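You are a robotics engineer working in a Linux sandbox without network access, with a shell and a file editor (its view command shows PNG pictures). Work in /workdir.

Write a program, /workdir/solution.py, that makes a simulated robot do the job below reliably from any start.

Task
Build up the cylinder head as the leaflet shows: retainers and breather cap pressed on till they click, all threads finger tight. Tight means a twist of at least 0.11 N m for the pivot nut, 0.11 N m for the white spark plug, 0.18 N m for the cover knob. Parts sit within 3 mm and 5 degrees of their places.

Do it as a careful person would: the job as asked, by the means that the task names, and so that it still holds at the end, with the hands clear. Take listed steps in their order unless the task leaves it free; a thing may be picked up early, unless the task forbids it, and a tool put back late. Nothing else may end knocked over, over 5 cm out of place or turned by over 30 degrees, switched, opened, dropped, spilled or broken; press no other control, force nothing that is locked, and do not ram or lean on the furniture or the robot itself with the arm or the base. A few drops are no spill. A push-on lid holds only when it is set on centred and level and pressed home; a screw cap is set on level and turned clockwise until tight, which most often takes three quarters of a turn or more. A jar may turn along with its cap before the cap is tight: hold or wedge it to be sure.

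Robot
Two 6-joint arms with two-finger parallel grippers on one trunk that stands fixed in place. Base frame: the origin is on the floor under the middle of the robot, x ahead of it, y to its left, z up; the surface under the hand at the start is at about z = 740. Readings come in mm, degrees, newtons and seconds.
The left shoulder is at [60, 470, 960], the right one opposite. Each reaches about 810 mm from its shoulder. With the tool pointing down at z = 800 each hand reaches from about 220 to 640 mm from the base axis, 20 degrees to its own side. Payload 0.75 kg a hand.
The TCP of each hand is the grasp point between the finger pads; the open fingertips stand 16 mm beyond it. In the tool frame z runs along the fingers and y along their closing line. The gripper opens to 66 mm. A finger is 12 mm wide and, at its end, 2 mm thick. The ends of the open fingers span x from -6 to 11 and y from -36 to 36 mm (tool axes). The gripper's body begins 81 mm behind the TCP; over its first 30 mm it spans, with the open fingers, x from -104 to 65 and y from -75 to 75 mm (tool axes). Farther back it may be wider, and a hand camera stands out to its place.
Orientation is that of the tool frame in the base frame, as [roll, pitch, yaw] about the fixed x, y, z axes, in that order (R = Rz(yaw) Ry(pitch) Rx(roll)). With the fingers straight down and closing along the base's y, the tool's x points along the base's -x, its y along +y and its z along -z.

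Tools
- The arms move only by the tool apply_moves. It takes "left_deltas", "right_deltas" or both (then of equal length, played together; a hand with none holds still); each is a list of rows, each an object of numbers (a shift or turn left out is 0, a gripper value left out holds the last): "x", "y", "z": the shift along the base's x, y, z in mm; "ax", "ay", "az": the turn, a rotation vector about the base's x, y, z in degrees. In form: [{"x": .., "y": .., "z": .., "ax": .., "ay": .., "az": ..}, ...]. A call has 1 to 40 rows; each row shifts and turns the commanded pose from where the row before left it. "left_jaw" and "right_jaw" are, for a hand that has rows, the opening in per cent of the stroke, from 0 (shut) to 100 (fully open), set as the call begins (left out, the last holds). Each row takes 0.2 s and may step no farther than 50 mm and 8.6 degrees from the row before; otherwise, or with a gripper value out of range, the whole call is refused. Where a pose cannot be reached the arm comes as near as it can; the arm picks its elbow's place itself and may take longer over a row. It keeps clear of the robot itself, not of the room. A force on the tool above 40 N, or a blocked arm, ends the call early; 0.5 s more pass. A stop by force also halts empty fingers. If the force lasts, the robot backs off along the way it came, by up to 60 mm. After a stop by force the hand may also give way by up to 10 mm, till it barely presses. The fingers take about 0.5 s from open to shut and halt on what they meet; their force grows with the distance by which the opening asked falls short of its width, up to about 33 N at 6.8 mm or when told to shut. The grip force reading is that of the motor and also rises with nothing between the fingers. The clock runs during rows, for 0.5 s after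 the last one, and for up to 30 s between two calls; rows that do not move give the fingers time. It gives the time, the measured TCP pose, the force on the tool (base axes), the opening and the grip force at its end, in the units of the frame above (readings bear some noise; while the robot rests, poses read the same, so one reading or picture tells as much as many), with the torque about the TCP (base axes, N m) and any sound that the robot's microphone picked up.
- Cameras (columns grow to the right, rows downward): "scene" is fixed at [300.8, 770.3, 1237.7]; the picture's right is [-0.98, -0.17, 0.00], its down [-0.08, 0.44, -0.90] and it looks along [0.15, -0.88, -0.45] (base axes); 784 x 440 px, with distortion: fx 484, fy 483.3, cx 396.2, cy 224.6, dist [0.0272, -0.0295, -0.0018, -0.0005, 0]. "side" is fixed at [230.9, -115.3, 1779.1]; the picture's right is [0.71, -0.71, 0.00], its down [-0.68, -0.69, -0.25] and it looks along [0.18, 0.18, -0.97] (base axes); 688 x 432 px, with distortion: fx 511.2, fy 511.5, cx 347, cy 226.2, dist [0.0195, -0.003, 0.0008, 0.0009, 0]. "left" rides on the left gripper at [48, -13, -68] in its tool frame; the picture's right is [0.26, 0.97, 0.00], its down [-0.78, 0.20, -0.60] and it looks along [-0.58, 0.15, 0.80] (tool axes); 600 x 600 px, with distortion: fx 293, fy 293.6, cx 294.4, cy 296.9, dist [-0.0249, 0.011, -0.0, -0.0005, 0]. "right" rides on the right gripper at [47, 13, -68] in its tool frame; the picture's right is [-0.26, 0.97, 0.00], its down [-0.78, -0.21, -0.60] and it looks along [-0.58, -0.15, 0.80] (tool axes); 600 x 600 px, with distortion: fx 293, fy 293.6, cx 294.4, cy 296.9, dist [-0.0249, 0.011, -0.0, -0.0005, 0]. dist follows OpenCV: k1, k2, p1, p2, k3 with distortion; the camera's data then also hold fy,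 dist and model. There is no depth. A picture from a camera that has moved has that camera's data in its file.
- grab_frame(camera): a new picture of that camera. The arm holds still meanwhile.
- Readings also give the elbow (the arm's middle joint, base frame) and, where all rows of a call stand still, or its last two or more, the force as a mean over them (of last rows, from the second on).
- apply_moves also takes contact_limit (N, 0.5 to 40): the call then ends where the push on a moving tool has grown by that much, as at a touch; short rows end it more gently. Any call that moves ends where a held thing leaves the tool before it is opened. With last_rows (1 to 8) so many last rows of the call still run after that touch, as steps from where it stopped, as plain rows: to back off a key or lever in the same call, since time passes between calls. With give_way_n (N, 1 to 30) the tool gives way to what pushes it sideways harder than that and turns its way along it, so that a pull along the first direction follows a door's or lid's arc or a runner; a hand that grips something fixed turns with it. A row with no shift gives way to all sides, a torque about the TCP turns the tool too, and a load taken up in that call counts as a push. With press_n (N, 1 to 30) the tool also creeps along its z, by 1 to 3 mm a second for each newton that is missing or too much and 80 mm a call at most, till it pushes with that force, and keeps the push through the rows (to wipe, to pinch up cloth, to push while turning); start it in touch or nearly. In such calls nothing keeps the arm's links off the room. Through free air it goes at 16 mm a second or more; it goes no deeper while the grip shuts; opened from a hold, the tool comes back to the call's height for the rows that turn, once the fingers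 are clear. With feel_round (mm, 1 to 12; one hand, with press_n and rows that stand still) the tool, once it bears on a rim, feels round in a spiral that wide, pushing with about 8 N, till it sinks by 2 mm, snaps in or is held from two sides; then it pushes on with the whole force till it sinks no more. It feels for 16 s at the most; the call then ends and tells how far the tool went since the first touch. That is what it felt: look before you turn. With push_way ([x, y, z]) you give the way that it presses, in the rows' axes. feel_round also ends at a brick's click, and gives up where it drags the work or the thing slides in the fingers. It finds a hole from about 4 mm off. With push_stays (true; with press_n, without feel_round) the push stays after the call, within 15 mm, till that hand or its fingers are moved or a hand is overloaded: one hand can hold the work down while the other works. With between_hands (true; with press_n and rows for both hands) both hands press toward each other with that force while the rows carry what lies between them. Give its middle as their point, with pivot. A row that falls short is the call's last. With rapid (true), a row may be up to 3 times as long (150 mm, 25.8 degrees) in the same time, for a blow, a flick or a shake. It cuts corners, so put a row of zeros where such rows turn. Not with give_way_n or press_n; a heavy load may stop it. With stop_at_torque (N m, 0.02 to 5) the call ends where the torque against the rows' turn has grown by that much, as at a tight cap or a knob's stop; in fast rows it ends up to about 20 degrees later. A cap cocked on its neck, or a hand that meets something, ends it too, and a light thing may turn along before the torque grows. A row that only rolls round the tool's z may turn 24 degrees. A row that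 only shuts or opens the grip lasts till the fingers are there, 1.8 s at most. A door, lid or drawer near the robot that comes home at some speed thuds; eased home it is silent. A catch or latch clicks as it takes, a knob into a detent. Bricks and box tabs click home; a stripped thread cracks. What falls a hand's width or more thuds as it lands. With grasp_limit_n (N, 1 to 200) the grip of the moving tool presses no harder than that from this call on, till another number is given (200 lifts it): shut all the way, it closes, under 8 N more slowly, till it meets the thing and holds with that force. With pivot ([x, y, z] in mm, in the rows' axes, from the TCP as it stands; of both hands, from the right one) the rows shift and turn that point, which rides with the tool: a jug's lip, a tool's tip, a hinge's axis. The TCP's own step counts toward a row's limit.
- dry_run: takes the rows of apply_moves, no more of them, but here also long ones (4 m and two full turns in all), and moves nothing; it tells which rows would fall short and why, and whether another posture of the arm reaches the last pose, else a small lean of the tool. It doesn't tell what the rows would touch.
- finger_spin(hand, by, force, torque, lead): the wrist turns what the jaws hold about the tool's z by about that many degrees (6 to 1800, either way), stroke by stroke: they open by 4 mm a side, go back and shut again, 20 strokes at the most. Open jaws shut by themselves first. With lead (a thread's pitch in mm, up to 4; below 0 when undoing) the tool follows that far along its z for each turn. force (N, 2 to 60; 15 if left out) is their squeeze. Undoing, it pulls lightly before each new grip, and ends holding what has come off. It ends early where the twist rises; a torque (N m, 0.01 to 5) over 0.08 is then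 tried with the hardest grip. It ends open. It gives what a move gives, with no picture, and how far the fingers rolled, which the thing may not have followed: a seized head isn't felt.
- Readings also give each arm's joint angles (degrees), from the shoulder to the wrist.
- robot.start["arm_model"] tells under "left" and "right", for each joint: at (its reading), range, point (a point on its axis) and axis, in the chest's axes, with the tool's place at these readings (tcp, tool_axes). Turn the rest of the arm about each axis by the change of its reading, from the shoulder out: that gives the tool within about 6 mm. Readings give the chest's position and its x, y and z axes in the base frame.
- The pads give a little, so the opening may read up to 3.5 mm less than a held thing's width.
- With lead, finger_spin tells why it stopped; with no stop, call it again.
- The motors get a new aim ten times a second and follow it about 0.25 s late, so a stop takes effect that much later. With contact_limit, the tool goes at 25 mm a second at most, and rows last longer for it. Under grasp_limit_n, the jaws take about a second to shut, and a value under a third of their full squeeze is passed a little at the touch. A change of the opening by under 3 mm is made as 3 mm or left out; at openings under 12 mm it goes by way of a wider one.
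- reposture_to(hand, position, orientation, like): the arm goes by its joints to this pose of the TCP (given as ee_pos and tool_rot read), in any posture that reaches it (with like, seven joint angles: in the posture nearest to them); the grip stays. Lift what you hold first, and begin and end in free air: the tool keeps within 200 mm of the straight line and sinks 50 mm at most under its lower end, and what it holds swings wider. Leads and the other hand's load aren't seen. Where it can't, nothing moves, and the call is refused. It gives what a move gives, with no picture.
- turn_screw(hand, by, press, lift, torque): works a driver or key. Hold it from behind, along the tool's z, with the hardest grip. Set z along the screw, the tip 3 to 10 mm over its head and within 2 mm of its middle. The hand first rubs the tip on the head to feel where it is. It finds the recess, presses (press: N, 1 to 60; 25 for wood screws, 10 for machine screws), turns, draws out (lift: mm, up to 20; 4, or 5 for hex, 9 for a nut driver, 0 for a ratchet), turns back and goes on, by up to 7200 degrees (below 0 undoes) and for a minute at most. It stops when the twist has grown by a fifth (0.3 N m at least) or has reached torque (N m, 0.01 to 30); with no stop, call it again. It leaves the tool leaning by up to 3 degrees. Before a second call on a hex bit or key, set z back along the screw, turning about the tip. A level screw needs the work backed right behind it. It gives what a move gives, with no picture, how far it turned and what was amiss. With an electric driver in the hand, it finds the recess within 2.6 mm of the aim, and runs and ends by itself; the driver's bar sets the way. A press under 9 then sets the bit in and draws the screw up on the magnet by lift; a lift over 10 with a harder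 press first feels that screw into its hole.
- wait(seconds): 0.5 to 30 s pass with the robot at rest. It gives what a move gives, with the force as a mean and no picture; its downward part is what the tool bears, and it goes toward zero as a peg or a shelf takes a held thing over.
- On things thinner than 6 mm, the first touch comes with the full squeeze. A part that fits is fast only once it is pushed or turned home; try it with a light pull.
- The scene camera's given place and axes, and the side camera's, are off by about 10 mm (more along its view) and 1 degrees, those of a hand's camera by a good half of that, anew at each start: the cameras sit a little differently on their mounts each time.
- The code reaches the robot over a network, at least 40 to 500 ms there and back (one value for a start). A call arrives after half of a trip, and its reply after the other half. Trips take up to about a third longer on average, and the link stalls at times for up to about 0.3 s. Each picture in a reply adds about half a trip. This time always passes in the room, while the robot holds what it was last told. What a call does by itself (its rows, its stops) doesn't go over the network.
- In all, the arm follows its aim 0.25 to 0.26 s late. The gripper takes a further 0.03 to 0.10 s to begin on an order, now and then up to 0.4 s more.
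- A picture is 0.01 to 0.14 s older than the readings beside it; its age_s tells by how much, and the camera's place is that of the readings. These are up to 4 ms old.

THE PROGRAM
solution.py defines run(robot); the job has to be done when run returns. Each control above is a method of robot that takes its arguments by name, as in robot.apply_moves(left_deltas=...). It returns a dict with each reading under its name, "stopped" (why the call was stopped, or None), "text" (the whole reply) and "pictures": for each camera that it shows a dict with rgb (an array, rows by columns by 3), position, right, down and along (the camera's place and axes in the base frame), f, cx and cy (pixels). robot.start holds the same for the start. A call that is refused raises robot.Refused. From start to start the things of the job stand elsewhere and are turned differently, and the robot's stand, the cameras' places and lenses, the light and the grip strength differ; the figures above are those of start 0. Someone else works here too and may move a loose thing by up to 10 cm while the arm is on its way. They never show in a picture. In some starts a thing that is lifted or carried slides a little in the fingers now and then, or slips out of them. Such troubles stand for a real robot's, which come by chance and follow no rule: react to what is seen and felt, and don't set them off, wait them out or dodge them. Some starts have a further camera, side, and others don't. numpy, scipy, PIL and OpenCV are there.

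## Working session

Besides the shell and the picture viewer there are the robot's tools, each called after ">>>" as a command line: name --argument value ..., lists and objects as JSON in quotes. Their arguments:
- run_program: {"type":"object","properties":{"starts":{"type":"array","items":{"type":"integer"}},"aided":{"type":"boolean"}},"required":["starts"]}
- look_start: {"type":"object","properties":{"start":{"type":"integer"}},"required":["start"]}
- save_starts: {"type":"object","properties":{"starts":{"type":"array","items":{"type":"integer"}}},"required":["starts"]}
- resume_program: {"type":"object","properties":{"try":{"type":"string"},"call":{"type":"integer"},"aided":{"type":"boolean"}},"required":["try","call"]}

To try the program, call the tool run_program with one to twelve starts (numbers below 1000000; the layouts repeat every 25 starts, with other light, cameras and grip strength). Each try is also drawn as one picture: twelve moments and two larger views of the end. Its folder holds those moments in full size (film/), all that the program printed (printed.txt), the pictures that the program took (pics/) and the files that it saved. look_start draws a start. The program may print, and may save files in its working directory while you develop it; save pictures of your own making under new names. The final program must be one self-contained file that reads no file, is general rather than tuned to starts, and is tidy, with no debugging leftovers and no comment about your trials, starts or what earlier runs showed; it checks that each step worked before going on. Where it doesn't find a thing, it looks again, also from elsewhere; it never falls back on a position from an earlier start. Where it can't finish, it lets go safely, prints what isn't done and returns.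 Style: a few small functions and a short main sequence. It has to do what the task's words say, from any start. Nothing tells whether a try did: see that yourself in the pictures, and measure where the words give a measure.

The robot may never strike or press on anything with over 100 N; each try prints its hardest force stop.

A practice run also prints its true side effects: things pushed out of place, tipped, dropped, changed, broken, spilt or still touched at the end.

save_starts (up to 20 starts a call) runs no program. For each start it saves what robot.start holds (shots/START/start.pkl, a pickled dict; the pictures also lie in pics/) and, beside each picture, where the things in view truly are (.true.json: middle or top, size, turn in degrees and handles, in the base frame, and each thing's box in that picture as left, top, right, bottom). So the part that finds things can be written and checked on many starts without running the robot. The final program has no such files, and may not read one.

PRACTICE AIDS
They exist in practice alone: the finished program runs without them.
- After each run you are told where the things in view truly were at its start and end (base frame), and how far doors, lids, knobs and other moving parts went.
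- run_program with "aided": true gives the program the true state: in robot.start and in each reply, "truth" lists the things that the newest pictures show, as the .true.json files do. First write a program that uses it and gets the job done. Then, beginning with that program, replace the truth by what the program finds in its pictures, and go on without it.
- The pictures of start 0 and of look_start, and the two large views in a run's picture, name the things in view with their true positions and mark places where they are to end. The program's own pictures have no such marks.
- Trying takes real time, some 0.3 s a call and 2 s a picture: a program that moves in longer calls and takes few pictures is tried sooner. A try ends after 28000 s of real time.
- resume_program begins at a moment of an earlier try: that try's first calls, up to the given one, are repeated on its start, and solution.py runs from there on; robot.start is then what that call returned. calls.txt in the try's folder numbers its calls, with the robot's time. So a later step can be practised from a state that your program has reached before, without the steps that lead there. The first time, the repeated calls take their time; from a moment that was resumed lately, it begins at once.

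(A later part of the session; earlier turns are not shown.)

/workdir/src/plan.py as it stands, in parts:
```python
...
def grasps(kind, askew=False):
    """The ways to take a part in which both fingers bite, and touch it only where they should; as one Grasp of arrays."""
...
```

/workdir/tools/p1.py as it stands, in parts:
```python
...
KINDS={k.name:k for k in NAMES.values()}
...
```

```bash
cd /workdir && cat src/job.py dev/harness.py dev/config.py dev/rec.py
```

```text
from plan import *

# ---------------------------------------------------------------- the job

SURVEY = [(x, side * y, 0) for side in (1, -1) for x, y in ((-100, 90), (-100, 290), (110, 290), (125, 110))] + [(135, 0, 0)]
PECKS = np.vstack([np.zeros((2, 3)), ring(1.2, 0, sides=4)[[0, 2, 1, 3]], ring(2.2, 0, sides=4)[[0, 2, 1, 3]]])
FINGER_EDGE = np.array([8.4, 0, 15])
GRIP_PLAY = np.array([1, 0.25, 1, 0.8, 2.5, 1.5])     # mm and degrees; y is along the closing line, z is up
GRIP_SLIP = np.array([2, 0.6, 5, 4, 12, 7])
TIGHT = 0.2     # N m


class Team:
    """Both arms, of which one works while the other is parked, and what they know of the scene."""

    def __init__(self, robot):
        self.arms = [Arm(robot, side) for side in ("left", "right")]
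        self.robot, self.active, self.scene = robot, self.arms[0], None
        self.chance = np.random.default_rng(0)

    def set_out(self):
        pictures = self.robot.start["pictures"]
        for attempt in range(3):
            work = find_board([Picture(data) for data in pictures.values()])
            if work is not None:
                deck = prism(plate((500, 1500), 0, -250, (-110, 0)), -120) + self.active.shoulder * (1, 0, 1)
                self.scene = Scene(apply(inv(work), deck))
                for arm in self.arms:
                    arm.set_out(work, self.scene)
                return
            for arm in self.arms:
                arm.call("apply_moves", **{arm.side + "_deltas": [{"y": 30 * np.sign(arm.shoulder[1]), "z": 20}] * 2})
            pictures = {name: self.robot.grab_frame(camera=name)["pictures"][name] for name in pictures}
        raise Setback("the board is not to be seen")

    def use(self, arm):
        for other in self.arms:
            if other is not arm and not other.parked:
                other.park()
        if arm.parked:
            arm.cal.loosen(2)
        arm.parked, self.active = False, arm
        return arm

    def vary(self, amount):
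        """Give the arms other preferences, so that a new attempt goes another way."""
        for arm in self.arms:
            arm.whim = amount * self.chance.normal(size=6) / 60

    def view(self, points, distance=270):
        stations = [vantage(self.arms, self.scene, np.array(point, float), distance) for point in points]
        pictures = []
        for arm, tool in sorted(stations, key=lambda station: station[0] is not self.active):
            if arm:
                self.use(arm).travel(arm.joints(tool), jaw=STROKE)
                pictures.append(arm.look(fit_fingers=True))
        return [picture for picture in pictures if picture.share is None or picture.share > 0.5]


def survey(team):
    pictures = team.view(SURVEY)
    team.scene.place_leaflet(pictures)
    team.scene.locate([part for part in team.scene.parts if not part.perched], pictures)
    note("survey", team)  # dev


def search(team, part):
    """Look round where the part was last seen, and then everywhere."""
    if part.last_seen is not None:
        middle = part.last_seen * (1, 1, 0)
        pictures = team.view(middle + ring(60, 0, sides=3), 220)
        team.scene.locate([other for other in team.scene.parts if other.pose is None], pictures, middle[:2], (150, 150), least=0.1)
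        note("search", team, part)  # dev
    if part.pose is None:
        part.last_seen = None
        survey(team)
    if part.pose is None:
        raise Setback("the " + part.kind.name + " is not to be seen")


def close_in(team, part):
    """Bring a hand over the part, see it from close by, and settle how to take it."""
    scene = team.scene
    for _ in range(4):
        plan = choose(team.arms, scene, part)
        note("plan", part, plan)  # dev
        arm, tool = plan.arm, plan.start @ plan.grasp.tool
        hover = lifted(tool, HOVER, away(tool))
        wide = cramp(scene.relief(), hover[None], STROKE)[0] < 2.5
        team.use(arm).travel(arm.joints(hover), jaw=STROKE if wide else plan.grasp.gap)
        if not scene.confirm(part, arm.look(part)):
            raise Setback("the " + part.kind.name + " is not where it was")
        note("confirm", part)  # dev
        start = part.kind.nearest(part.pose, plan.start)
        now = start @ plan.grasp.tool
        way = inv(tool) @ now
        if norm(way[:3, 3]) < 12 and norm(turn_vector(way)) < 15 and cheapest(arm, scene.relief(), now[None], plan.grasp.gap)[0] < plan.cost + 8:
            return plan._replace(start=start)
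    raise Setback("it is unclear how the " + part.kind.name + " lies")


def gauge(arm, afresh=False):
    """Look at how the held part sits in the fingers; gives the share of its edges that were found."""
    picture, up, across = arm.look(arm.held), away(arm.tool), arm.tool[:3, 1]
    axes, spread = pose(apply(arm.tool, PAD), np.c_[np.cross(across, up), across, up]), GRIP_PLAY * (1 if afresh else 0.4)
    frame, share, slid = track(arm.held.kind, arm.tool @ arm.grasp, picture, spread, GRIP_SLIP, arm.share, axes)
    arm.hold = inv(arm.tool) @ frame
    if afresh or slid:
        arm.grasp, arm.share = arm.hold, share
    note("gauge", arm, share, slid)  # dev
    return share


def take(part, plan):
    arm, grasp, part.pose = plan.arm, plan.grasp, plan.start
    tool, height = part.pose @ grasp.tool, 18
    arm.move(arm.line(lifted(tool, height, away(tool))), jaw=grasp.gap)
    for _ in range(5):
        part.pose, share = refit(part.kind, part.pose, [arm.look(part)], (1.5, 1.5, 0.5, 1, 1, 3))
        tool = part.pose @ grasp.tool
        miss = apply(lifted(tool, height, away(tool)) - arm.tool, PAD)
        note("near", part, share, miss)  # dev
        if share < 0.3:
            raise Setback("the " + part.kind.name + " is not under the hand")
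        if not height and norm(miss[:2]) < 1.6 and abs(miss[2]) < 1.3:
            break
        height *= norm(miss[:2]) > (grasp.gap - grasp.width) / 4
        arm.move([arm.steer(lifted(tool, height, away(tool)))])
    arm.grip(0)
    if abs(arm.gap + 1 - grasp.width) > 3.5:
        raise Setback("the fingers did not close on the " + part.kind.name)
    arm.grasp = arm.hold = pose((inv(arm.tool) @ tool)[:3, 3] * (1, 0, 1)) @ inv(grasp.hold)
    arm.held, arm.share, clearance = part, 0.75, max(40, part.kind.clear) if part.perched else 40
    part.perched = False
    arm.rise(clearance)
    if gauge(arm, afresh=True) < 0.35:
        raise Setback("the " + part.kind.name + " does not show in the fingers")


def best_end(arm, ends):
    """Where to let the part go, as it now sits in the fingers."""
    _, k = giving(arm, arm.scene.relief(arm.held), ends, inv(arm.hold), arm.gap)
    if k is None:
        raise Setback("the " + arm.held.kind.name + " can't be put there as it is held")
    return ends.poses[k]


def align(arm, target, within):
    """Steer the held part to a pose under the camera's eye."""
    for patience in np.linspace(1, 1.5, 6):
        miss = target @ inv(arm.load)
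        shift = (target - arm.load)[:3, 3]
        if max(norm(shift[:2]) / within, abs(shift[2]) / 2.2, angle(miss[:3, 2], Z) / 1.6) < patience:
            return
        arm.move([arm.steer(target @ inv(arm.hold), arm.hold[:3, 3], 2)])
        gauge(arm)


def lower(arm, target, force):
    """Go down with the held part and push a little; gives how far it stays short."""
    tool, tip = pose((target - arm.load)[:3, 3]) @ arm.tool, arm.hold[:3, 3]
    path = [arm.steer(tool, tip, 2)] if (arm.load - target)[2, 3] < 14 else arm.line(tool)
    arm.move(path, pace=0.3, push=arm.lean_on(-force * Z, tip), learn=0)
    gauge(arm)
    return (arm.load - target)[2, 3]


def let_go(arm, opening):
    arm.relax()
    arm.held.pose = arm.load
    arm.grip(max(arm.gap + opening, 13))
    arm.held = None
    arm.rise(45)


def set_aside(arm, ends):
    part, end = arm.held, best_end(arm, ends)
    arm.travel(arm.joints(lifted(end, 45) @ inv(arm.hold)))
    gauge(arm)
    align(arm, lifted(end, 8), 4)
    lower(arm, end, 1)
    let_go(arm, 14)
    note("aside", part)  # dev


def insert(arm, ends):
    """Lower the held part into its place; where it catches, lift it and try a little to one side."""
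    kind, end = arm.held.kind, best_end(arm, ends)
    seat = pose(arm.held.goal[:3, 3], end[:3, :3])
    arm.travel(arm.joints(lifted(seat, kind.clear + 15) @ inv(arm.hold)))
    gauge(arm)
    if kind.clear > kind.entry:
        align(arm, lifted(seat, kind.clear), 1.8)
    entry = lifted(seat, max(kind.entry, (end - seat)[2, 3] + 4))
    for offset in PECKS:
        align(arm, pose(offset) @ entry, 0.7)
        probed = (entry - end)[2, 3] < 16 or lower(arm, pose(offset - 12 * Z) @ entry, 0) < 4.5
        if probed and (lower(arm, pose(offset) @ end, 3) < 1.9 if kind.drops == (0,) else lower(arm, end, 0) < 4):
            return lifted(seat, kind.loose)
        note("caught", arm)  # dev
        arm.rise((entry - arm.load)[2, 3] + 4)
        gauge(arm, afresh=True)
    raise Setback("the " + kind.name + " does not go in")


def inspect(arm, part, expected):
    """Check from above that a part that was let go sits where it should."""
    frame, share, _ = track(part.kind, expected, arm.look(part), (0.4, 0.4, 2, 1, 1, 2), (4, 4, 6, 8, 8, 10), 0.7)
    miss = frame @ inv(expected)
    part.pose, part.perched = frame, True
    part.placed = share > 0.3 and np.abs(frame - expected)[:3, 3].max() < 2.8 and norm(turn_vector(miss)[:2 + (part.kind.turns < 3)]) < 4.5
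    note("inspect", part, share)  # dev
    if share <= 0.3:
        part.lose()
    if not part.placed:
        raise Setback("the " + part.kind.name + " does not sit right")
    if part.kind.turns > 2:
        part.pose = expected


def carry(team, part):
    plan = close_in(team, part)
    arm = plan.arm
    take(part, plan)
    if not plan.ends.final:
        return set_aside(arm, plan.ends)
    clicks = arm.clicks
    seat = insert(arm, plan.ends)
    let_go(arm, 6)
    inspect(arm, part, seat)
    part.done = not part.kind.thread and (not part.kind.click or arm.clicks > clicks)
    if part.kind is COVER:
        team.scene.take_in(part)


def guide(arm, tool, point, within):
    """Steer a point of the empty hand to its place under the camera's eye."""
    for patience in np.linspace(1, 1.5, 5):
        arm.look()
        miss = apply(tool - arm.tool, point)
        if max(norm(miss[:2]) / within, abs(miss[2]) / 2) < patience:
            return
        arm.move([arm.steer(tool, point, 1.5)])


def press(team, part):
    """Push on the middle of the part with the fingers' edge, harder and harder till it clicks."""
    height, gap = part.kind.click
    tools = np.vstack([leaning(spun(lifted(part.pose, height)), lean, FINGER_EDGE) for lean in range(9, 50, 8)])
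    arm, tool = approach(team.arms, team.scene.relief(part), tools, gap)
    if arm is None:
        raise Setback("no hand can press the " + part.kind.name)
    team.use(arm).travel(arm.joints(lifted(tool, 40)), jaw=gap)
    guide(arm, lifted(tool, 4), FINGER_EDGE, 0.8)
    arm.move([arm.steer(tool, FINGER_EDGE)], push=arm.lean_on(-2 * Z, FINGER_EDGE), learn=0)
    touch, clicks = arm.q, arm.clicks
    for force in (12, 17, 22, 27, 33):
        arm.move([touch], pace=0.3, push=arm.lean_on(-force * Z, FINGER_EDGE), learn=0)
        note("press", arm, force)  # dev
        part.done = arm.clicks > clicks
        if part.done:
            part.pose = pose(part.goal[:3, 3], part.pose[:3, :3])
            break
    arm.relax()
    arm.rise(40)
    if not part.done:
        raise Setback("the " + part.kind.name + " does not click")


def twist(arm, tools, gap, pace):
    """One stroke with the fingers shut and back with them open; tells in which of its steps the torque stopped it."""
    path, stop = arm.through(tools), None
    try:
        arm.move(path[1:], pace, pause=3, rest=0, jaw=0, learn=0, stop_at_torque=TIGHT)
    except Setback as setback:
        if "torque" not in str(setback):
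            raise
        stop = np.abs(path - arm.q).sum(1).argmin()
    note("twist", arm, stop)  # dev
    arm.move(path[stop::-1], 2.5, pause=3, jaw=gap, learn=0.2)
    return stop


def tighten(team, part):
    """Turn the part down its thread, stroke by stroke, till the torque stops two strokes running."""
    (pitch, _, width), kind = part.kind.thread, part.kind
    arm, tools = stroke(team.arms, team.scene, part)
    gap, step, stop = 1.16 * width + 7, pitch * (len(tools) - 1) / 24, None
    note("stroke", arm, part, tools)  # dev
    team.use(arm).travel(arm.joints(lifted(part.pose @ tools[0], 40)), jaw=gap)
    guide(arm, lifted(part.pose @ tools[0], 16), PAD, 2)
    guide(arm, part.pose @ tools[0], PAD, 1.6)
    for _ in range(int((kind.loose + 3) / step) + 2):
        snug = stop is not None
        part.pose = lifted(part.pose, -min(step, (part.pose - part.goal)[2, 3]))
        stop = twist(arm, part.pose @ tools, gap, 1 if snug else 2.5)
        if snug and stop is not None and stop < 6:
            break
        arm.cal.loosen(0.3)
        arm.look()
    arm.move(arm.through(part.pose @ tools[1:4]), pause=3, jaw=0, learn=0)    # a stop springs back a little
    note("snug", arm, part)  # dev
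    arm.grip(gap)
    arm.rise(40)
    frame, share = refit(kind, part.pose, [arm.look(part)], (0.3, 0.3, 2.5, 0.5, 0.5, 20))
    part.done = abs((frame - part.goal)[2, 3]) < 2.5
    note("tight", arm, part, frame, share)  # dev
    if not part.done:
        part.pose, part.placed = frame, stop is not None or (frame - part.goal)[2, 3] < 0.7 * kind.loose
        raise Setback("the " + kind.name + " does not run down its thread")


def recover(team):
    """Get the working hand free, and set down what it still holds."""
    arm = team.active
    for _ in range(3):
        with suppress(Setback):
            arm.relax()
            if arm.held:
                arm.grip(0)
            if arm.held and arm.gap > 3:
                arm.rise(arm.held.kind.clear if arm.load[2, 3] < arm.held.goal[2, 3] + arm.held.kind.clear else 10)
                arm.held.pose = arm.load
                set_aside(arm, aside_ends([arm], team.scene, arm.held))
            elif arm.held:
                arm.held.pose = arm.load
                arm.held.lose()
                arm.held = None
            if arm.reply[arm.side + "_gripper_force"] > 5:
                arm.grip(arm.gap + 8)
            arm.anchor()
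            return arm.cal.loosen(3)


def install(team, part):
    """Go on with one part, from whatever state it is in, till it is done."""
    setbacks = 0
    for _ in range(20):
        note("step", team, part)  # dev
        try:
            if part.pose is None:
                search(team, part)
            elif not part.placed:
                carry(team, part)
            elif part.kind.click:
                press(team, part)
            else:
                tighten(team, part)
        except Setback as setback:
            print(f"{part.kind.name}: {setback}")
            note("setback", team, part, setback)  # dev
            setbacks += 1
            recover(team)
            team.vary(setbacks > 1)
        if part.done or setbacks > 8:
            break
    team.vary(0)
    return part.done


def run(robot):
    team = Team(robot)
    try:
        team.set_out()
        survey(team)
        for part in team.scene.parts:
            if not install(team, part):
                break
        team.active.park()
    except Setback as setback:
        print(setback)
    left = [part.kind.name for part in (team.scene.parts if team.scene else parts_list()) if not part.done]
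    print("Not done: " + ", ".join(left) if left else "The head is built up.")
"""Dev wrapper: runs job.py with logging, state saving and resuming. Config in dev/config.py."""
import sys,pickle,time,os,traceback,io; sys.path[:0]=['/workdir/src','/workdir/dev']
import job
from job import *
from rec import Rec
np.set_printoptions(suppress=True,linewidth=250,precision=1)
NAMES={'valve spring':SPRING,'spring retainer':RETAINER,'push rod':ROD,'rocker arm':ROCKER,'pivot nut':NUT,'white spark plug':PLUG,'cork gasket':GASKET,'rocker cover':COVER,'cover knob':KNOB,'breather cap':CAP}
KINDS={k.name:k for k in NAMES.values()}
class W: first=0;log=None;robot=None;H=None;team=None;t0=time.time();pics={}
def ncalls(): return W.first+sum(e['name']!='note' for e in W.robot.log)
def simtime():
    for e in W.robot.log[::-1]:
        if e['name']!='note' and 'time_s' in e['reply']: return e['reply']['time_s']
    return 0
def say(*a):
    if W.log is None: W.log=open('log.txt','w')
    print(ncalls(),*a,file=W.log,flush=True)
def things(t): return t['things'] if isinstance(t,dict) else (t or [])
def truth():
    for e in W.robot.log[::-1]:
        if e['name']=='grab_frame': return things(e['reply'].get('truth'))
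    return things(W.robot.start.get('truth'))
def head():
    for t in truth():
        if 'head' in t['name'] and 'cyl' in t['name']: W.H=np.r_[t['centre'][:2],750];W.yaw=t['yaw']+90
def work(c): return turn(-getattr(W,'yaw',0)*Z)@(np.array(c)-W.H)
def told(kind,frame):
    if W.H is None or frame is None: return ''
    at=apply(frame,kind.middle);c=[t for t in truth() if NAMES.get(t['name']) is kind]
    if not c: return '|unseen'
    t=min(c,key=lambda t:norm(work(t['centre'])-at));return f"|true {work(t['centre'])} err {at-work(t['centre'])} yaw {(t['yaw']+270)%360-180:.0f} tilt {t['tilt']}"
def show(p): return 'None' if p is None else f"{p[:3,3]} tilt {angle(p[:3,2],Z):.1f} yaw {bearing(p[:,0]):.0f}"
def state(arm):
    r,s=arm.reply,arm.side
    return f"F {r[s+'_force']} T {r[s+'_wrist_torque']} gap {arm.gap} {(r['stopped'] or '')[:90]} {(r.get('heard') or '')[:40]}"
def lean_of(g): return round(np.degrees(np.arctan2(-g.tool[2,0],-g.tool[2,2])))
def short(part): return part.kind.name.split()[-1]
class P(pickle.Pickler):
    def persistent_id(s,o):
        if isinstance(o,Kind): return ('kind',o.name)
        if o is W.robot: return ('robot',)
        if isinstance(o,Shape): return ('fix',)
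        if isinstance(o,np.ndarray) and o.size>100000: return ('none',)
class U(pickle.Unpickler):
    def persistent_load(s,p): return KINDS[p[1]] if p[0]=='kind' else W.robot if p[0]=='robot' else fixtures() if p[0]=='fix' else None
def save(team):
    with open(f'state_{ncalls()}.pkl','wb') as f: P(f).dump((ncalls(),W.H,team))
def hook(tag,*a):
    try: head();hook_(tag,*a)
    except Exception: say('hook error',tag,traceback.format_exc())
def hook_(tag,*a):
    if tag=='look':
        arm,p,part=a
        W.robot.note(pose=p.pose,seat=arm.cal.seat(),tool=arm.tool,gap=arm.gap,share=p.share,hold=arm.hold if arm.held else None,held=arm.held and arm.held.kind.name,side=arm.side,
                     parts=[(q.kind.name,q.pose) for q in arm.scene.parts if q.pose is not None and q is not arm.held],call=ncalls(),q=arm.q)
        if p.share is None or p.share<.66: say('  weak look',arm.side,p.share)
    elif tag=='step':
        team,part=a;save(team);W.robot.save();say(f'== {short(part)}#{team.scene.parts.index(part)} placed={part.placed} t={simtime():.0f} real={time.time()-W.t0:.0f} cpu={time.process_time():.0f}')
    elif tag in('survey','search'):
        say(tag)
        for q in a[0].scene.parts if tag=='survey' else a[1:]:
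            if not q.perched: say('   ',short(q),show(q.pose),f"{getattr(q,'score',0):.2f}")
    elif tag=='plan':
        part,plan=a;say(' plan',short(part),plan.arm.side,f'cost {plan.cost:.0f} lean {lean_of(plan.grasp)} w {plan.grasp.width} gap {plan.grasp.gap} final {plan.ends.final} tilt {angle((plan.start@plan.grasp.tool)[:3,2],-Z):.0f}')
    elif tag in('confirm','aside'): part=a[0];say(' '+tag,show(part.pose),f"{getattr(part,'score',0):.2f}",told(part.kind,part.pose))
    elif tag=='near': part,share,miss=a;say('  near',f'{share:.2f} miss {miss}',told(part.kind,part.pose))
    elif tag=='gauge':
        arm,share,slid=a;d=inv(arm.grasp)@arm.hold
        W.robot.note(hold=arm.hold,call=ncalls())
        say('  gauge',f'{share:.2f}','SLID' if slid else '',show(arm.load),f'dhold {d[:3,3]} {turn_vector(d)} gap {arm.gap}',told(arm.held.kind,arm.load))
    elif tag=='inspect': part,share=a;say(' inspect',f'{share:.2f}',part.placed,show(part.pose),told(part.kind,part.pose))
    elif tag=='setback': say('!! SETBACK',short(a[1]),str(a[2])[:110],state(a[0].active))
    elif tag=='stroke': arm,part,tools=a;say(' stroke',arm.side,15*(len(tools)-1),f'lean {angle(tools[0][:3,2],-Z):.0f}',arm.joints(part.pose@tools[0]),arm.joints(part.pose@tools[-1]))
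    elif tag=='tight': say(' tight',show(a[2]),f'{a[3]:.2f}',a[1].done,told(a[1].kind,a[2]))
    else: say('  '+tag,*[f'{apply(x.tool,PAD)} roll {x.q[5]:.1f} '+state(x) if isinstance(x,Arm) else told(x.kind,x.pose) if isinstance(x,Part) else round(x,2) if isinstance(x,float) else x for x in a])
HOOK[0]=hook
def run(robot):
    C={};exec(open('/workdir/dev/config.py').read(),globals(),C)
    W.robot=robot=Rec(robot)
    try:
        if C.get('RESUME'):
            W.first,W.H,team=U(open('/workdir/runs/%s/state_%d.pkl'%C['RESUME'],'rb')).load();robot.note(first=W.first)
            r=robot.wait(seconds=.5)
            for a in team.arms: a.read(r)
        else:
            head();team=Team(robot);team.set_out();survey(team)
        W.team=team
        if 'script' in C: return C['script'](team)
        parts=team.scene.parts
        for n in C.get('ONLY') or range(len(parts)):
            if not parts[n].done and not install(team,parts[n]) and not C.get('GO_ON'): break
        save(team);team.active.park()
        left=[short(p) for p in parts if not p.done];say(f'END t={simtime():.0f} real={time.time()-W.t0:.0f} not done:',left);print('not done',left)
    except Exception: say(traceback.format_exc());print(traceback.format_exc()[-600:])
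    finally: robot.save()
S=int(os.getcwd().split('start')[-1].split('_')[0])
ONLY={26:[0,2,4,6,8],34:[0,2,4,6,8],36:[1,3,5,7,9],38:[1,3,5,7,9],42:[0,2,4,6,8],30:[10,11,12,13,14]}.get(S)
GO_ON=True
import pickle,time
class Rec:
    """Wraps the robot and logs every call."""
    def __init__(s,robot): s._r=robot;s.start=robot.start;s.Refused=robot.Refused;s.log=[];s.truth=robot.start.get('truth')
    def __getattr__(s,name):
        f=getattr(s._r,name)
        def call(**k):
            t=time.time();r=f(**k)
            s.log.append(dict(name=name,args=k,real=time.time()-t,reply={a:b for a,b in r.items() if a!='pictures'}));return r
        return call
    def note(s,**k): s.log.append(dict(name='note',**k))
    def save(s): pickle.dump(s.log,open('log.pkl','wb'))
```

```bash
cd /workdir && cat tools/f8.py tools/surv.py tools/f2.py tools/fall.sh tools/ed.py tools/p1.py tools/pull.py; cat tools/lv.py
```

```text
"""f8.py L:name ...: the best survey views of a true thing"""
import sys; sys.path[:0]=['/workdir/tools']
from p1 import *
rows=[]
for a in sys.argv[1:]:
    L,nm=a.split(':');L=int(L);P,T=survey(L);t=[t for t in T if nm in t['name']];T0=[t for t in start_truth(L)[0] if nm in t['name']];print(a,[x['c'].round() for x in t],T0[0]['c'].round());c=(t or T0)[0]['c'];ims=[]
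    for p in sorted(P,key=lambda p:norm(p.pose[:3,3]-c)):
        q=apply(inv(p.pose),c[None]);uv=p.pixels(q)[0]
        if (uv>0).all() and (uv<600).all() and q[0,2]>0:
            im=(255*(p.rgb[:,:,::-1]/255.)**.7).astype(np.uint8).copy();cv2.circle(im,tuple(np.int32(uv)),int(55*293/q[0,2]),(0,0,255))
            im=cv2.copyMakeBorder(im,110,110,110,110,cv2.BORDER_CONSTANT)[int(uv[1]):int(uv[1])+220,int(uv[0]):int(uv[0])+220];im=cv2.resize(im,(380,380),interpolation=cv2.INTER_CUBIC)[::-1,::-1].copy();cv2.putText(im,f'{a} {p.pose[:3,3].round()}',(3,14),0,.5,(0,255,255));ims.append(im)
    ims=(ims+[np.zeros((380,380,3),np.uint8)]*5)[:5];rows.append(np.hstack(ims))
cv2.imwrite('/workdir/v/a.png',np.vstack(rows))
import sys; sys.path[:0]=['/workdir/tools','/workdir/dev']
from replay import *
from find import *
NAMES={'valve spring':SPRING,'spring retainer':RETAINER,'push rod':ROD,'rocker arm':ROCKER,'pivot nut':NUT,'white spark plug':PLUG,'cork gasket':GASKET,'rocker cover':COVER,'cover knob':KNOB,'breather cap':CAP}
RUNS={int(d.split('start')[1])%25:d for d in sorted(glob.glob('/workdir/runs/02[01]_*'))}
def things(t): return t['things'] if isinstance(t,dict) else t
def survey(L):
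    d=RUNS[L];S=pickle.load(open(d+'/survey.pkl','rb'))
    fs=[f for f in sorted(glob.glob(d+'/pics/*.png'),key=lambda f:int(f.split('/')[-1].split('_')[0])) if '/000_' not in f][-len(S):]
    P=[];T={}
    for f,e in zip(fs,S):
        p=load(f);p.pose=e['pose'];p.blind=e['blind'];p.fingers=moved(p.blind,p.pose);p.share=e['share'];p.f=f;p.side=e['side'];P.append(p)
        for t in things(e['truth']):
            c=np.array(t['centre'])-e['H']
            T[t['name'],tuple(np.round(c/3))]=dict(t,c=c)
    out=[]
    for t in T.values():
        if not any(o['name']==t['name'] and norm(o['c']-t['c'])<6 for o in out): out.append(t)
    return P,out
if __name__=='__main__':
    for L in sorted(RUNS):
        P,T=survey(L);print(L,len(P),[round(p.share,2) for p in P],len([t for t in T if t['name'] in NAMES]))
def start_truth(L):
    out={}
    for f in glob.glob(f'/workdir/shots/{L}/pics/*.true.json'):
        for t in things(json.load(open(f))): out[t['name'],tuple(np.round(t['centre']))]=t
    H=np.r_[[t for t in out.values() if 'head' in t['name']][0]['centre'][:2],750]
    return [dict(t,c=np.array(t['centre'])-H) for t in out.values()],H
import sys; sys.path[:0]=['/workdir/tools']
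from surv import *
INV={v:k for k,v in NAMES.items()}
out={}
for L in map(int,sys.argv[2:]):
    t0=time.time();P,T=survey(L);S=Scene(prism(plate((500,1300),0,-50,(-520,0)),90));S.place_leaflet(P);S.locate([p for p in S.parts if not p.perched],P);o=[];F=[]
    for part in S.parts:
        kind,f=part.kind,part.pose
        if kind is ROD: continue
        w=INV[kind].split()[-1][:4]
        if f is None: o.append(w+' NONE');continue
        c=apply(f,kind.middle);t=min((t for t in T if t['name'] in NAMES),key=lambda t:norm(t['c']-c));ok=t['name']==INV[kind] and norm(t['c']-c)<25
        a=angle(f[:3,2],Z);da=min(abs(a-t['tilt']),abs(180-a-t['tilt']) if kind.reversible else 999)
        bad=norm(t['c']-c)>3 or da>10
        if kind.turns==1 and t['tilt']<30: dy=(bearing(f[:,0])-t['yaw']-90+180)%360-180;bad|=abs(dy)>8
        if bad or not ok or part.score<.15: o.append(f"{w} {part.score:.2f}"+((f"?{norm(t['c']-c):.1f}/{a:.0f}:{t['tilt']}"+(f"/y{dy:.0f}" if kind.turns==1 and t['tilt']<30 else '') if bad else '') if ok else f"XX({t['name'].split()[-1][:4]})" if norm(t['c']-c)<40 else f"XX({c[0]:.0f},{c[1]:.0f})"))
        F.append((kind.name,f,part.score,ok and not bad,t))
    out[L]=F,S.leaflet;print(L,' | '.join(o),f'{time.time()-t0:.0f}s',flush=True)
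pickle.dump(out,open(f'/workdir/v/found{sys.argv[1]}.pkl','wb'))
export OMP_NUM_THREADS=1 OPENBLAS_NUM_THREADS=1; cd /workdir; (python3 tools/f2.py A 0 1 2 3 4 5 6 7 8 9 10 11 > v/fa.txt 2>&1 &  python3 tools/f2.py B 13 15 16 17 18 19 20 21 22 23 24 > v/fb.txt 2>&1; wait); cat v/fa.txt v/fb.txt | sed 's/leaf \[[^]]*\]//'
def sub(f,a,b,n=1):
    f=f if '/' in f else f'/workdir/src/{f}.py'
    s=open(f).read();assert s.count(a)>=1,(f,a);open(f,'w').write(s.replace(a,b) if n==0 else s.replace(a,b,n))
def redef(f,name,text):
    """replace a top-level def or a method by name"""
    import re
    f=f if '/' in f else f'/workdir/src/{f}.py'
    L=open(f).read().split('\n');i=next(k for k,l in enumerate(L) if re.match(rf'\s*(def|class) {name}\b',l));ind=len(L[i])-len(L[i].lstrip())
    j=next((k for k in range(i+1,len(L)) if L[k].strip() and len(L[k])-len(L[k].lstrip())<=ind),len(L))
    while not L[j-1].strip(): j-=1
    if not text:
        while j<len(L) and not L[j].strip(): j+=1
    open(f,'w').write('\n'.join(L[:i]+(text.strip('\n').split('\n') if text else [])+L[j:]))
"""offline planning over layouts with found poses"""
import sys; sys.path[:0]=['/workdir/tools']
from surv import *
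from job import *
KINDS={k.name:k for k in NAMES.values()}
FOUND={**pickle.load(open('/workdir/v/foundA.pkl','rb')),**pickle.load(open('/workdir/v/foundB.pkl','rb'))}
def team_for(L):
    T,H=start_truth(L);work=pose(H);S=Scene(apply(inv(work),prism(plate((500,1500),0,-250,(-110,0)),-120)+(60,0,960)));S.stand=FOUND[L][1]
    for name,f,sc,ok,t in FOUND[L][0]:
        p=next(p for p in S.parts if p.kind.name==name and p.pose is None);p.pose=f
    arms=[]
    for s in('left','right'):
        a=Arm.__new__(Arm);a.side=s;a.shoulder=shoulder(s);a.mount=MOUNT[s];a.scene=S;a.cal=Calibration(pose(-a.shoulder)@work,a.mount);a.q=np.array([-10*np.sign(a.shoulder[1]),-25,125,0,70,0]);a.whim=np.zeros(6);a.held=None;arms.append(a)
    return arms,S,H
def lean_of(g): return round(np.degrees(np.arctan2(-g.tool[2,0],-g.tool[2,2])))
if __name__=='__main__':
  for L in map(int,sys.argv[1:]):
    arms,S,H=team_for(L);o=[];t0=time.time()
    for part in S.parts:
        k=part.kind;w=k.name.split()[-1][:3]+':'
        try:
            for n in range(4):
                plan=choose(arms,S,part);c,j=giving(plan.arm,S.relief(part),plan.ends,plan.grasp.hold,plan.grasp.width);end=plan.ends.poses[j]
                w+=f"{plan.arm.side[0]}{plan.cost:.0f}/{lean_of(plan.grasp)}"+(f"~{norm(turn_vector(inv(plan.grasp.tool)@plan.grasp.hold)):.0f}" if np.abs(plan.grasp.tool-plan.grasp.hold).max()>.01 else '')+('' if plan.ends.final else f"({end[0,3]:.0f},{end[1,3]:.0f},{angle(end[:3,2],Z):.0f})>")
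                if plan.ends.final:
                    if k is GASKET: w+=f"d{end[2,3]-98:.0f}"
                    break
                rest=min(k.rests,key=lambda r:norm(r[2]-end[2,:3]) if k.turns<3 else min(abs(r[2,2]-e[2,2]) for e in k.alike(end)));best=None
                up=end[2,:3];want=rest[2] if k.turns<3 else (np.sign(up[2])*Z if abs(rest[2,2])>.9 else unit(up*(1,1,0)))
                fix=turn(unit(np.cross(want,up))*angle(want,up));part.pose=resting(k,apply(end,k.middle)[None,:2],(end[:3,:3]@fix)[None])[0][0];part.perched=False
            part.pose=lifted(part.goal,k.loose);part.perched=True
            if k.thread: a,T=stroke(arms,S,part);w+=f" s{a.side[0]}{15*(len(T)-1)}/{angle(T[0][:3,2],-Z):.0f}"
            if k.click:
                tools=np.vstack([leaning(spun(lifted(part.pose,k.click[0])),lean,FINGER_EDGE) for lean in range(9,50,8)]);a,t=approach(arms,S.relief(part),tools,k.click[1]);w+=f" p{angle(t[:3,2],-Z):.0f}" if a else ' NOPRESS'
        except Setback as e: w+=' !!'+str(e)
        part.pose=part.goal;part.perched=True;o.append(w)
    print(L,H[:2],' '.join(o),f'{time.time()-t0:.0f}s',flush=True)
"""pull.py L...: cheapest taking of each far part, with the board pulled various ways"""
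import sys; sys.path[:0]=['/workdir/tools']
from p1 import *
import world,find
def shifted(L,d):
    arms,S,H=team_for(L);d=np.r_[d,0.]
    for a in arms: a.cal.work=a.cal.work@pose(d)
    S.stand=S.stand-d;S.deck=S.deck-d
    for p in S.parts:
        if p.pose is not None and not p.perched and norm(d):
            m=p.middle()
            if floor_height(m)<0 or apply(p.pose,p.kind.hull)[:,2].min()<-7:
                k=p.kind;R=p.pose[:3,:3];rest=min(k.rests,key=lambda r:norm(r[2]-R[2]) if k.turns<3 else min(abs(r[2,2]-e[2,2]) for e in k.alike(p.pose)))
                up=R[2];want=rest[2] if k.turns<3 else (np.sign(up[2])*Z if abs(rest[2,2])>.9 else unit(up*(1,1,0))*np.hypot(*rest[2,:2])+rest[2,2]*Z)
                p.pose=resting(k,(m-d)[None,:2],(R@turn(unit(np.cross(want,up))*angle(want,up)))[None])[0][0]
    return arms,S,H
def take_cost(arms,S,part):
    rel=S.relief();return min(next(takings(a,rel,part,grasps(part.kind,True)),(999,))[0] for a in arms)
if __name__=='__main__':
  for L in map(int,sys.argv[1:]):
    rows={};t0=time.time()
    for d in((0,0),(-40,0),(-28,28),(-28,-28)):
        arms,S,H=shifted(L,d)
        far=[n for n,p in enumerate(team_for(L)[1].parts) if p.pose is not None and not p.perched and p.middle()[0]>75 and p.kind is not COVER]
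        early={n:take_cost(arms,S,S.parts[n]) for n in far}
        for n,p in enumerate(S.parts):
            if n in far: rows.setdefault(n,[]).append((early[n],take_cost(arms,S,p)))
            p.pose=p.goal
    print(L,H[:2].round(),f'{time.time()-t0:.0f}s',*[f"\n     {n} {S.parts[n].kind.name.split()[-1]:9s}"+'  '.join(f'{a:3.0f}/{b:3.0f}' for a,b in r) for n,r in rows.items() if np.max(r)>35],flush=True)
"""lv.py run [from to]: compact log; runs of gauge/near lines are folded"""
import sys,re
a,b=(int(sys.argv[2]),int(sys.argv[3])) if len(sys.argv)>3 else (25,10**9)
buf=[]
def flush():
    if buf:
        l=buf[-1];e=re.search(r'err (\[.*?\])',l);t=re.search(r'tilt (\d+)$',l);p=re.search(r'(miss )?\[.*?\]',l)
        print(f"{buf[0].split()[0]}-{l.split()[0]} {l.split()[1]} x{len(buf)}{' SLID'*sum('SLID' in x for x in buf)} {l.split()[2]} {p.group(0)} err {e.group(1) if e else ''} tt {t.group(1) if t else ''}");buf.clear()
for l in open(f'/workdir/runs/{sys.argv[1]}/log.txt'):
    l=l.rstrip();w=l.split()
    if not w or not w[0].isdigit(): print(l[:200]);continue
    if not a<=int(w[0])<=b: continue
    if w[1] in('gauge','near'):
        if buf and buf[-1].split()[1]!=w[1]: flush()
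        buf.append(l)
    else: flush();print(re.sub(r'\s+',' ',l)[:170])
flush()
```

```bash
cd /workdir
sed -i 's/^from p1 import \*/from p1 import *\nimport surv/; s/P,T=survey(L)/P,T=surv.survey(L)/' tools/f8.py && python3 tools/f8.py 20:plug 7:knob 10:knob 17:knob
```

```text
20:plug [array([ 156., -142.,    1.])] [ 156. -142.    1.]
7:knob [array([173., -43.,  -1.])] [173. -43.  -1.]
10:knob [array([180.,  23.,  -1.])] [180.  22.  -1.]
17:knob [array([  12., -182.,   15.])] [  12. -182.   15.]
```

View /workdir/v/a.png

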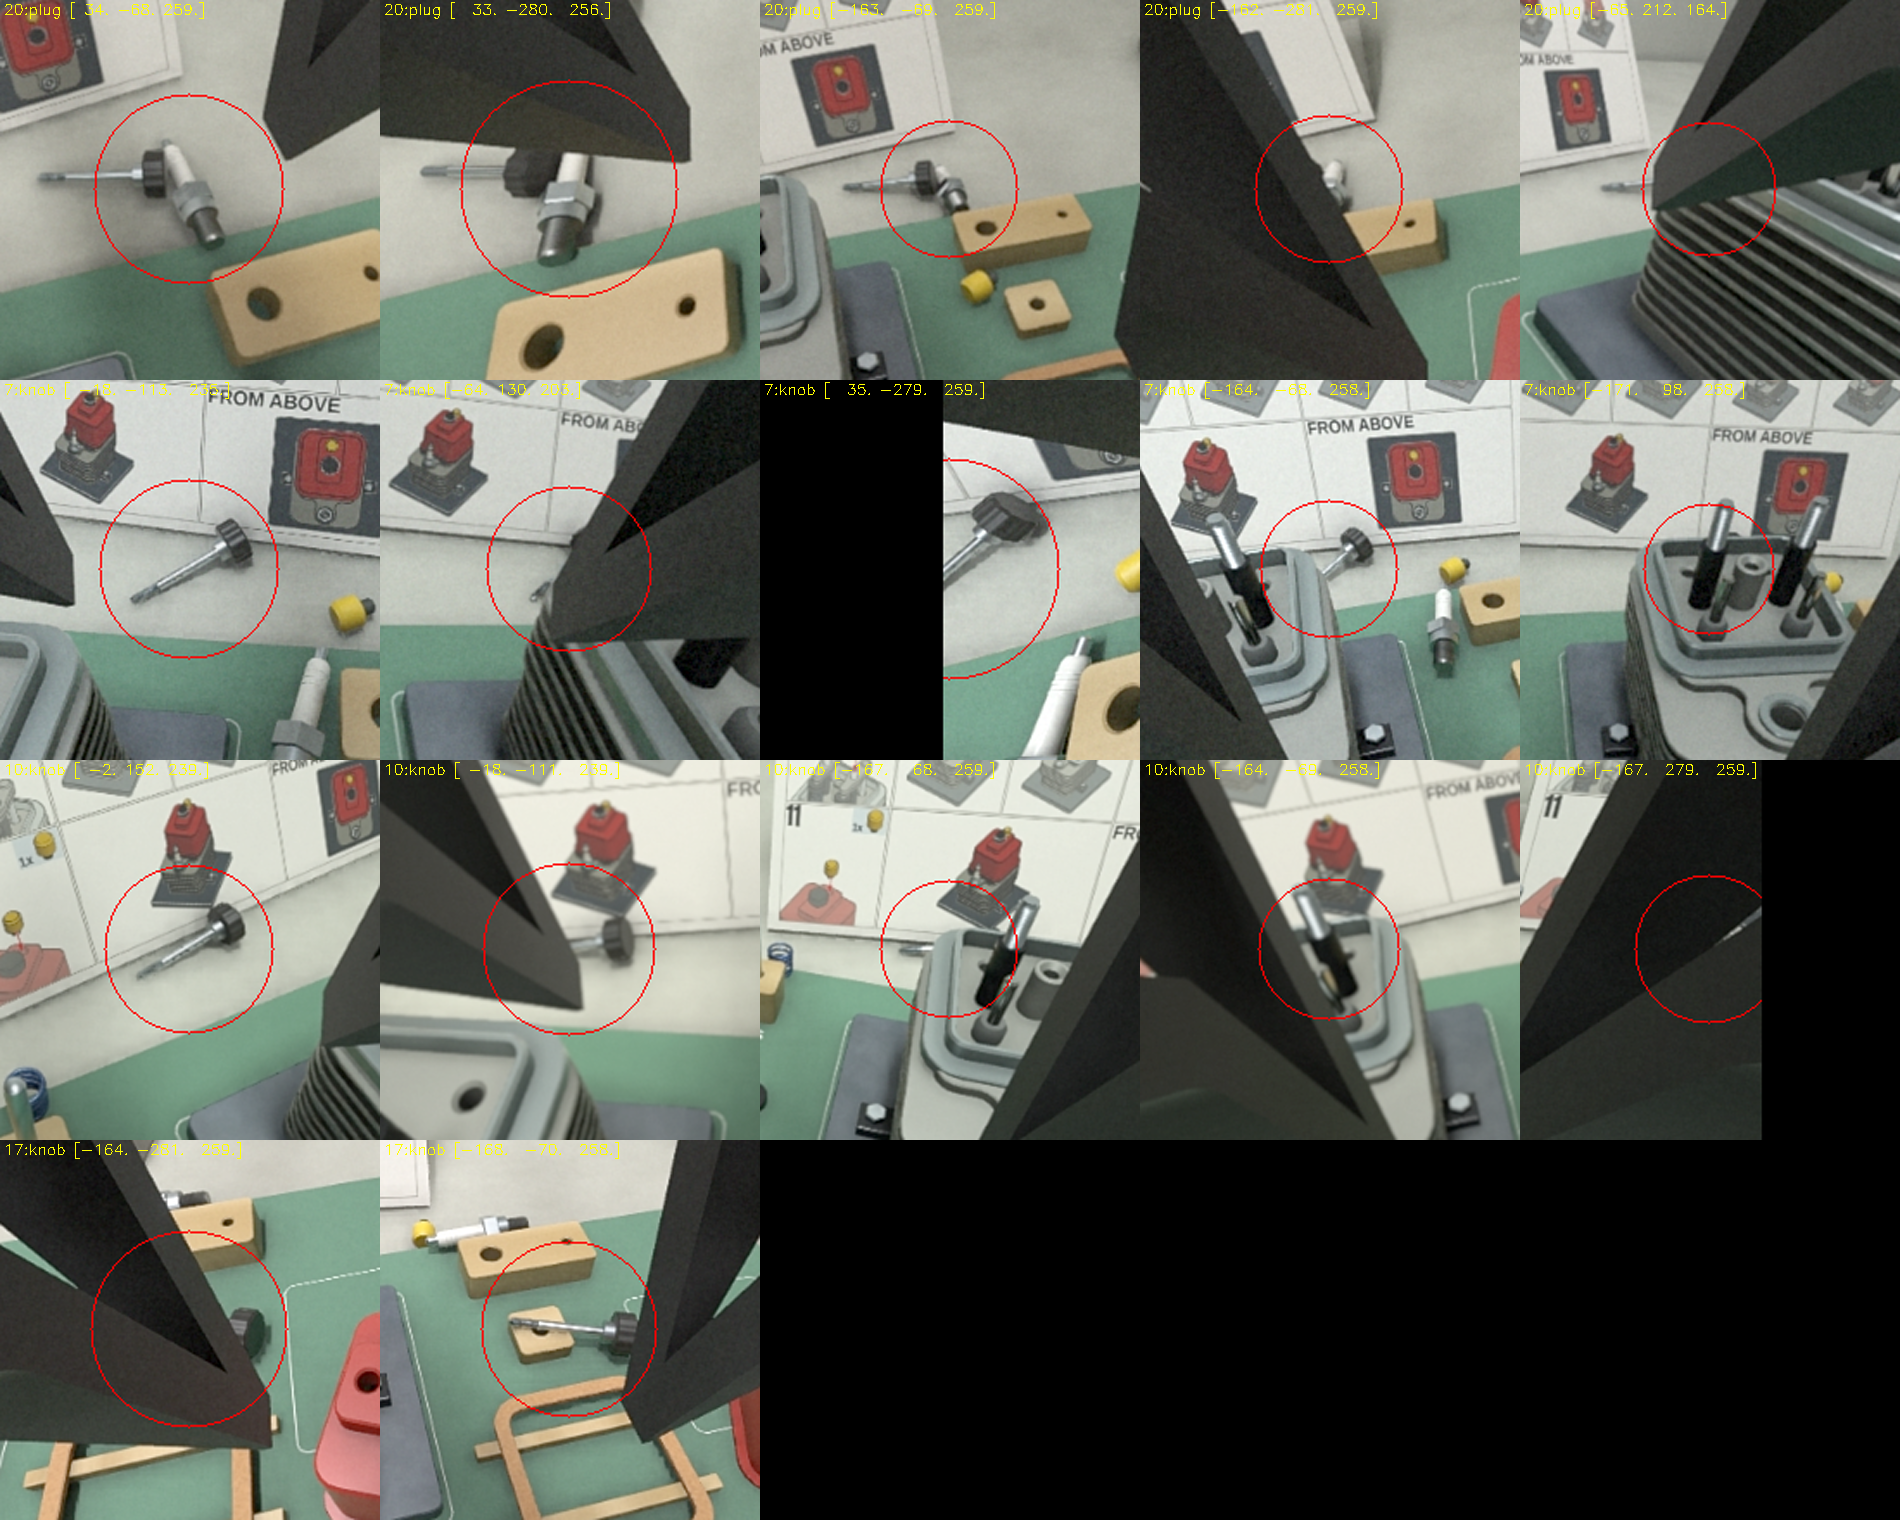

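```bash
cd /workdir && cat tools/pall.sh; cp -r src v/src_ctx10; time sh tools/pall.sh 2>&1 | cut -c1-420
```

```text
export OMP_NUM_THREADS=1 OPENBLAS_NUM_THREADS=1; cd /workdir; (python3 tools/p1.py 0 1 2 3 4 5 6 7 8 9 10 11 > v/pa.txt 2>&1 &  python3 tools/p1.py 13 15 16 17 18 19 20 21 22 23 24 > v/pb.txt 2>&1; wait); cat v/pa.txt v/pb.txt | sed 's/no hand can take the //g'
Traceback (most recent call last):
  File "/workdir/tools/p1.py", line 23, in <module>
    plan=choose(arms,S,part);c,j=giving(plan.arm,S.relief(part),plan.ends,plan.grasp.hold,plan.grasp.width);end=plan.ends.poses[j]
  File "/workdir/src/plan.py", line 171, in choose
    plan = transfer(arms, scene, part, goal_ends(part), grasps(part.kind))
                                                        ~~~~~~^^^^^^^^^^^
  File "/workdir/src/plan.py", line 48, in grasps
    return Grasp(*map(np.array, zip(*found)))
TypeError: Grasp.__new__() missing 5 required positional arguments: 'tool', 'hold', 'width', 'gap', and 'fee'
Traceback (most recent call last):
  File "/workdir/tools/p1.py", line 23, in <module>
    plan=choose(arms,S,part);c,j=giving(plan.arm,S.relief(part),plan.ends,plan.grasp.hold,plan.grasp.width);end=plan.ends.poses[j]
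  File "/workdir/src/plan.py", line 171, in choose
    plan = transfer(arms, scene, part, goal_ends(part), grasps(part.kind))
                                                        ~~~~~~^^^^^^^^^^^
  File "/workdir/src/plan.py", line 48, in grasps
    return Grasp(*map(np.array, zip(*found)))
TypeError: Grasp.__new__() missing 5 required positional arguments: 'tool', 'hold', 'width', 'gap', and 'fee'
real	0m16.541s
user	0m25.122s
sys	0m1.117s
```

```bash
cd /workdir && cat > /tmp/t.py <<'E'
import sys; sys.path[:0]=['/workdir/tools']
from p1 import *
for k in KINDS.values():
    for a in (False,True):
        try: g=grasps(k,a);print(k.name,a,len(g.fee),np.unique(g.width,return_counts=True))
        except Exception as e: print(k.name,a,'ERR')
E
python3 /tmp/t.py; diff v/src_ctx9/parts.py src/parts.py; cat v/pa.txt | head -5
```

```text
valve spring False 480 (array([19, 21]), array([240, 240]))
valve spring True 5280 (array([19, 21]), array([2640, 2640]))
spring retainer False 238 (array([20]), array([238]))
spring retainer True 1274 (array([20]), array([1274]))
push rod False 240 (array([6.5]), array([240]))
push rod True 2340 (array([6.5]), array([2340]))
rocker arm False 1920 (array([10. , 11.4, 15.2, 16.4]), array([480, 480, 480, 480]))
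rocker arm True 99650 (array([10. , 11.4, 15.2, 16.4]), array([26400, 23246, 23604, 26400]))
pivot nut False 480 (array([13.5, 15.7]), array([240, 240]))
pivot nut True 5280 (array([13.5, 15.7]), array([2640, 2640]))
spark plug False 2032 (array([11. , 11.5, 13.2]), array([766, 552, 714]))
spark plug True 20676 (array([11. , 11.5, 13.2]), array([6944, 6072, 7660]))
gasket False ERR
gasket True ERR
rocker cover False 110 (array([35]), array([110]))
rocker cover True 872 (array([35]), array([872]))
cover knob False 396 (array([ 5.2, 26. ]), array([156, 240]))
cover knob True 3410 (array([ 5.2, 26. ]), array([1318, 2092]))
breather cap False 480 (array([17.5, 24. ]), array([240, 240]))
breather cap True 4504 (array([17.5, 24. ]), array([2640, 1864]))
Traceback (most recent call last):
  File "/workdir/tools/p1.py", line 23, in <module>
    plan=choose(arms,S,part);c,j=giving(plan.arm,S.relief(part),plan.ends,plan.grasp.hold,plan.grasp.width);end=plan.ends.poses[j]
  File "/workdir/src/plan.py", line 171, in choose
    plan = transfer(arms, scene, part, goal_ends(part), grasps(part.kind))
```

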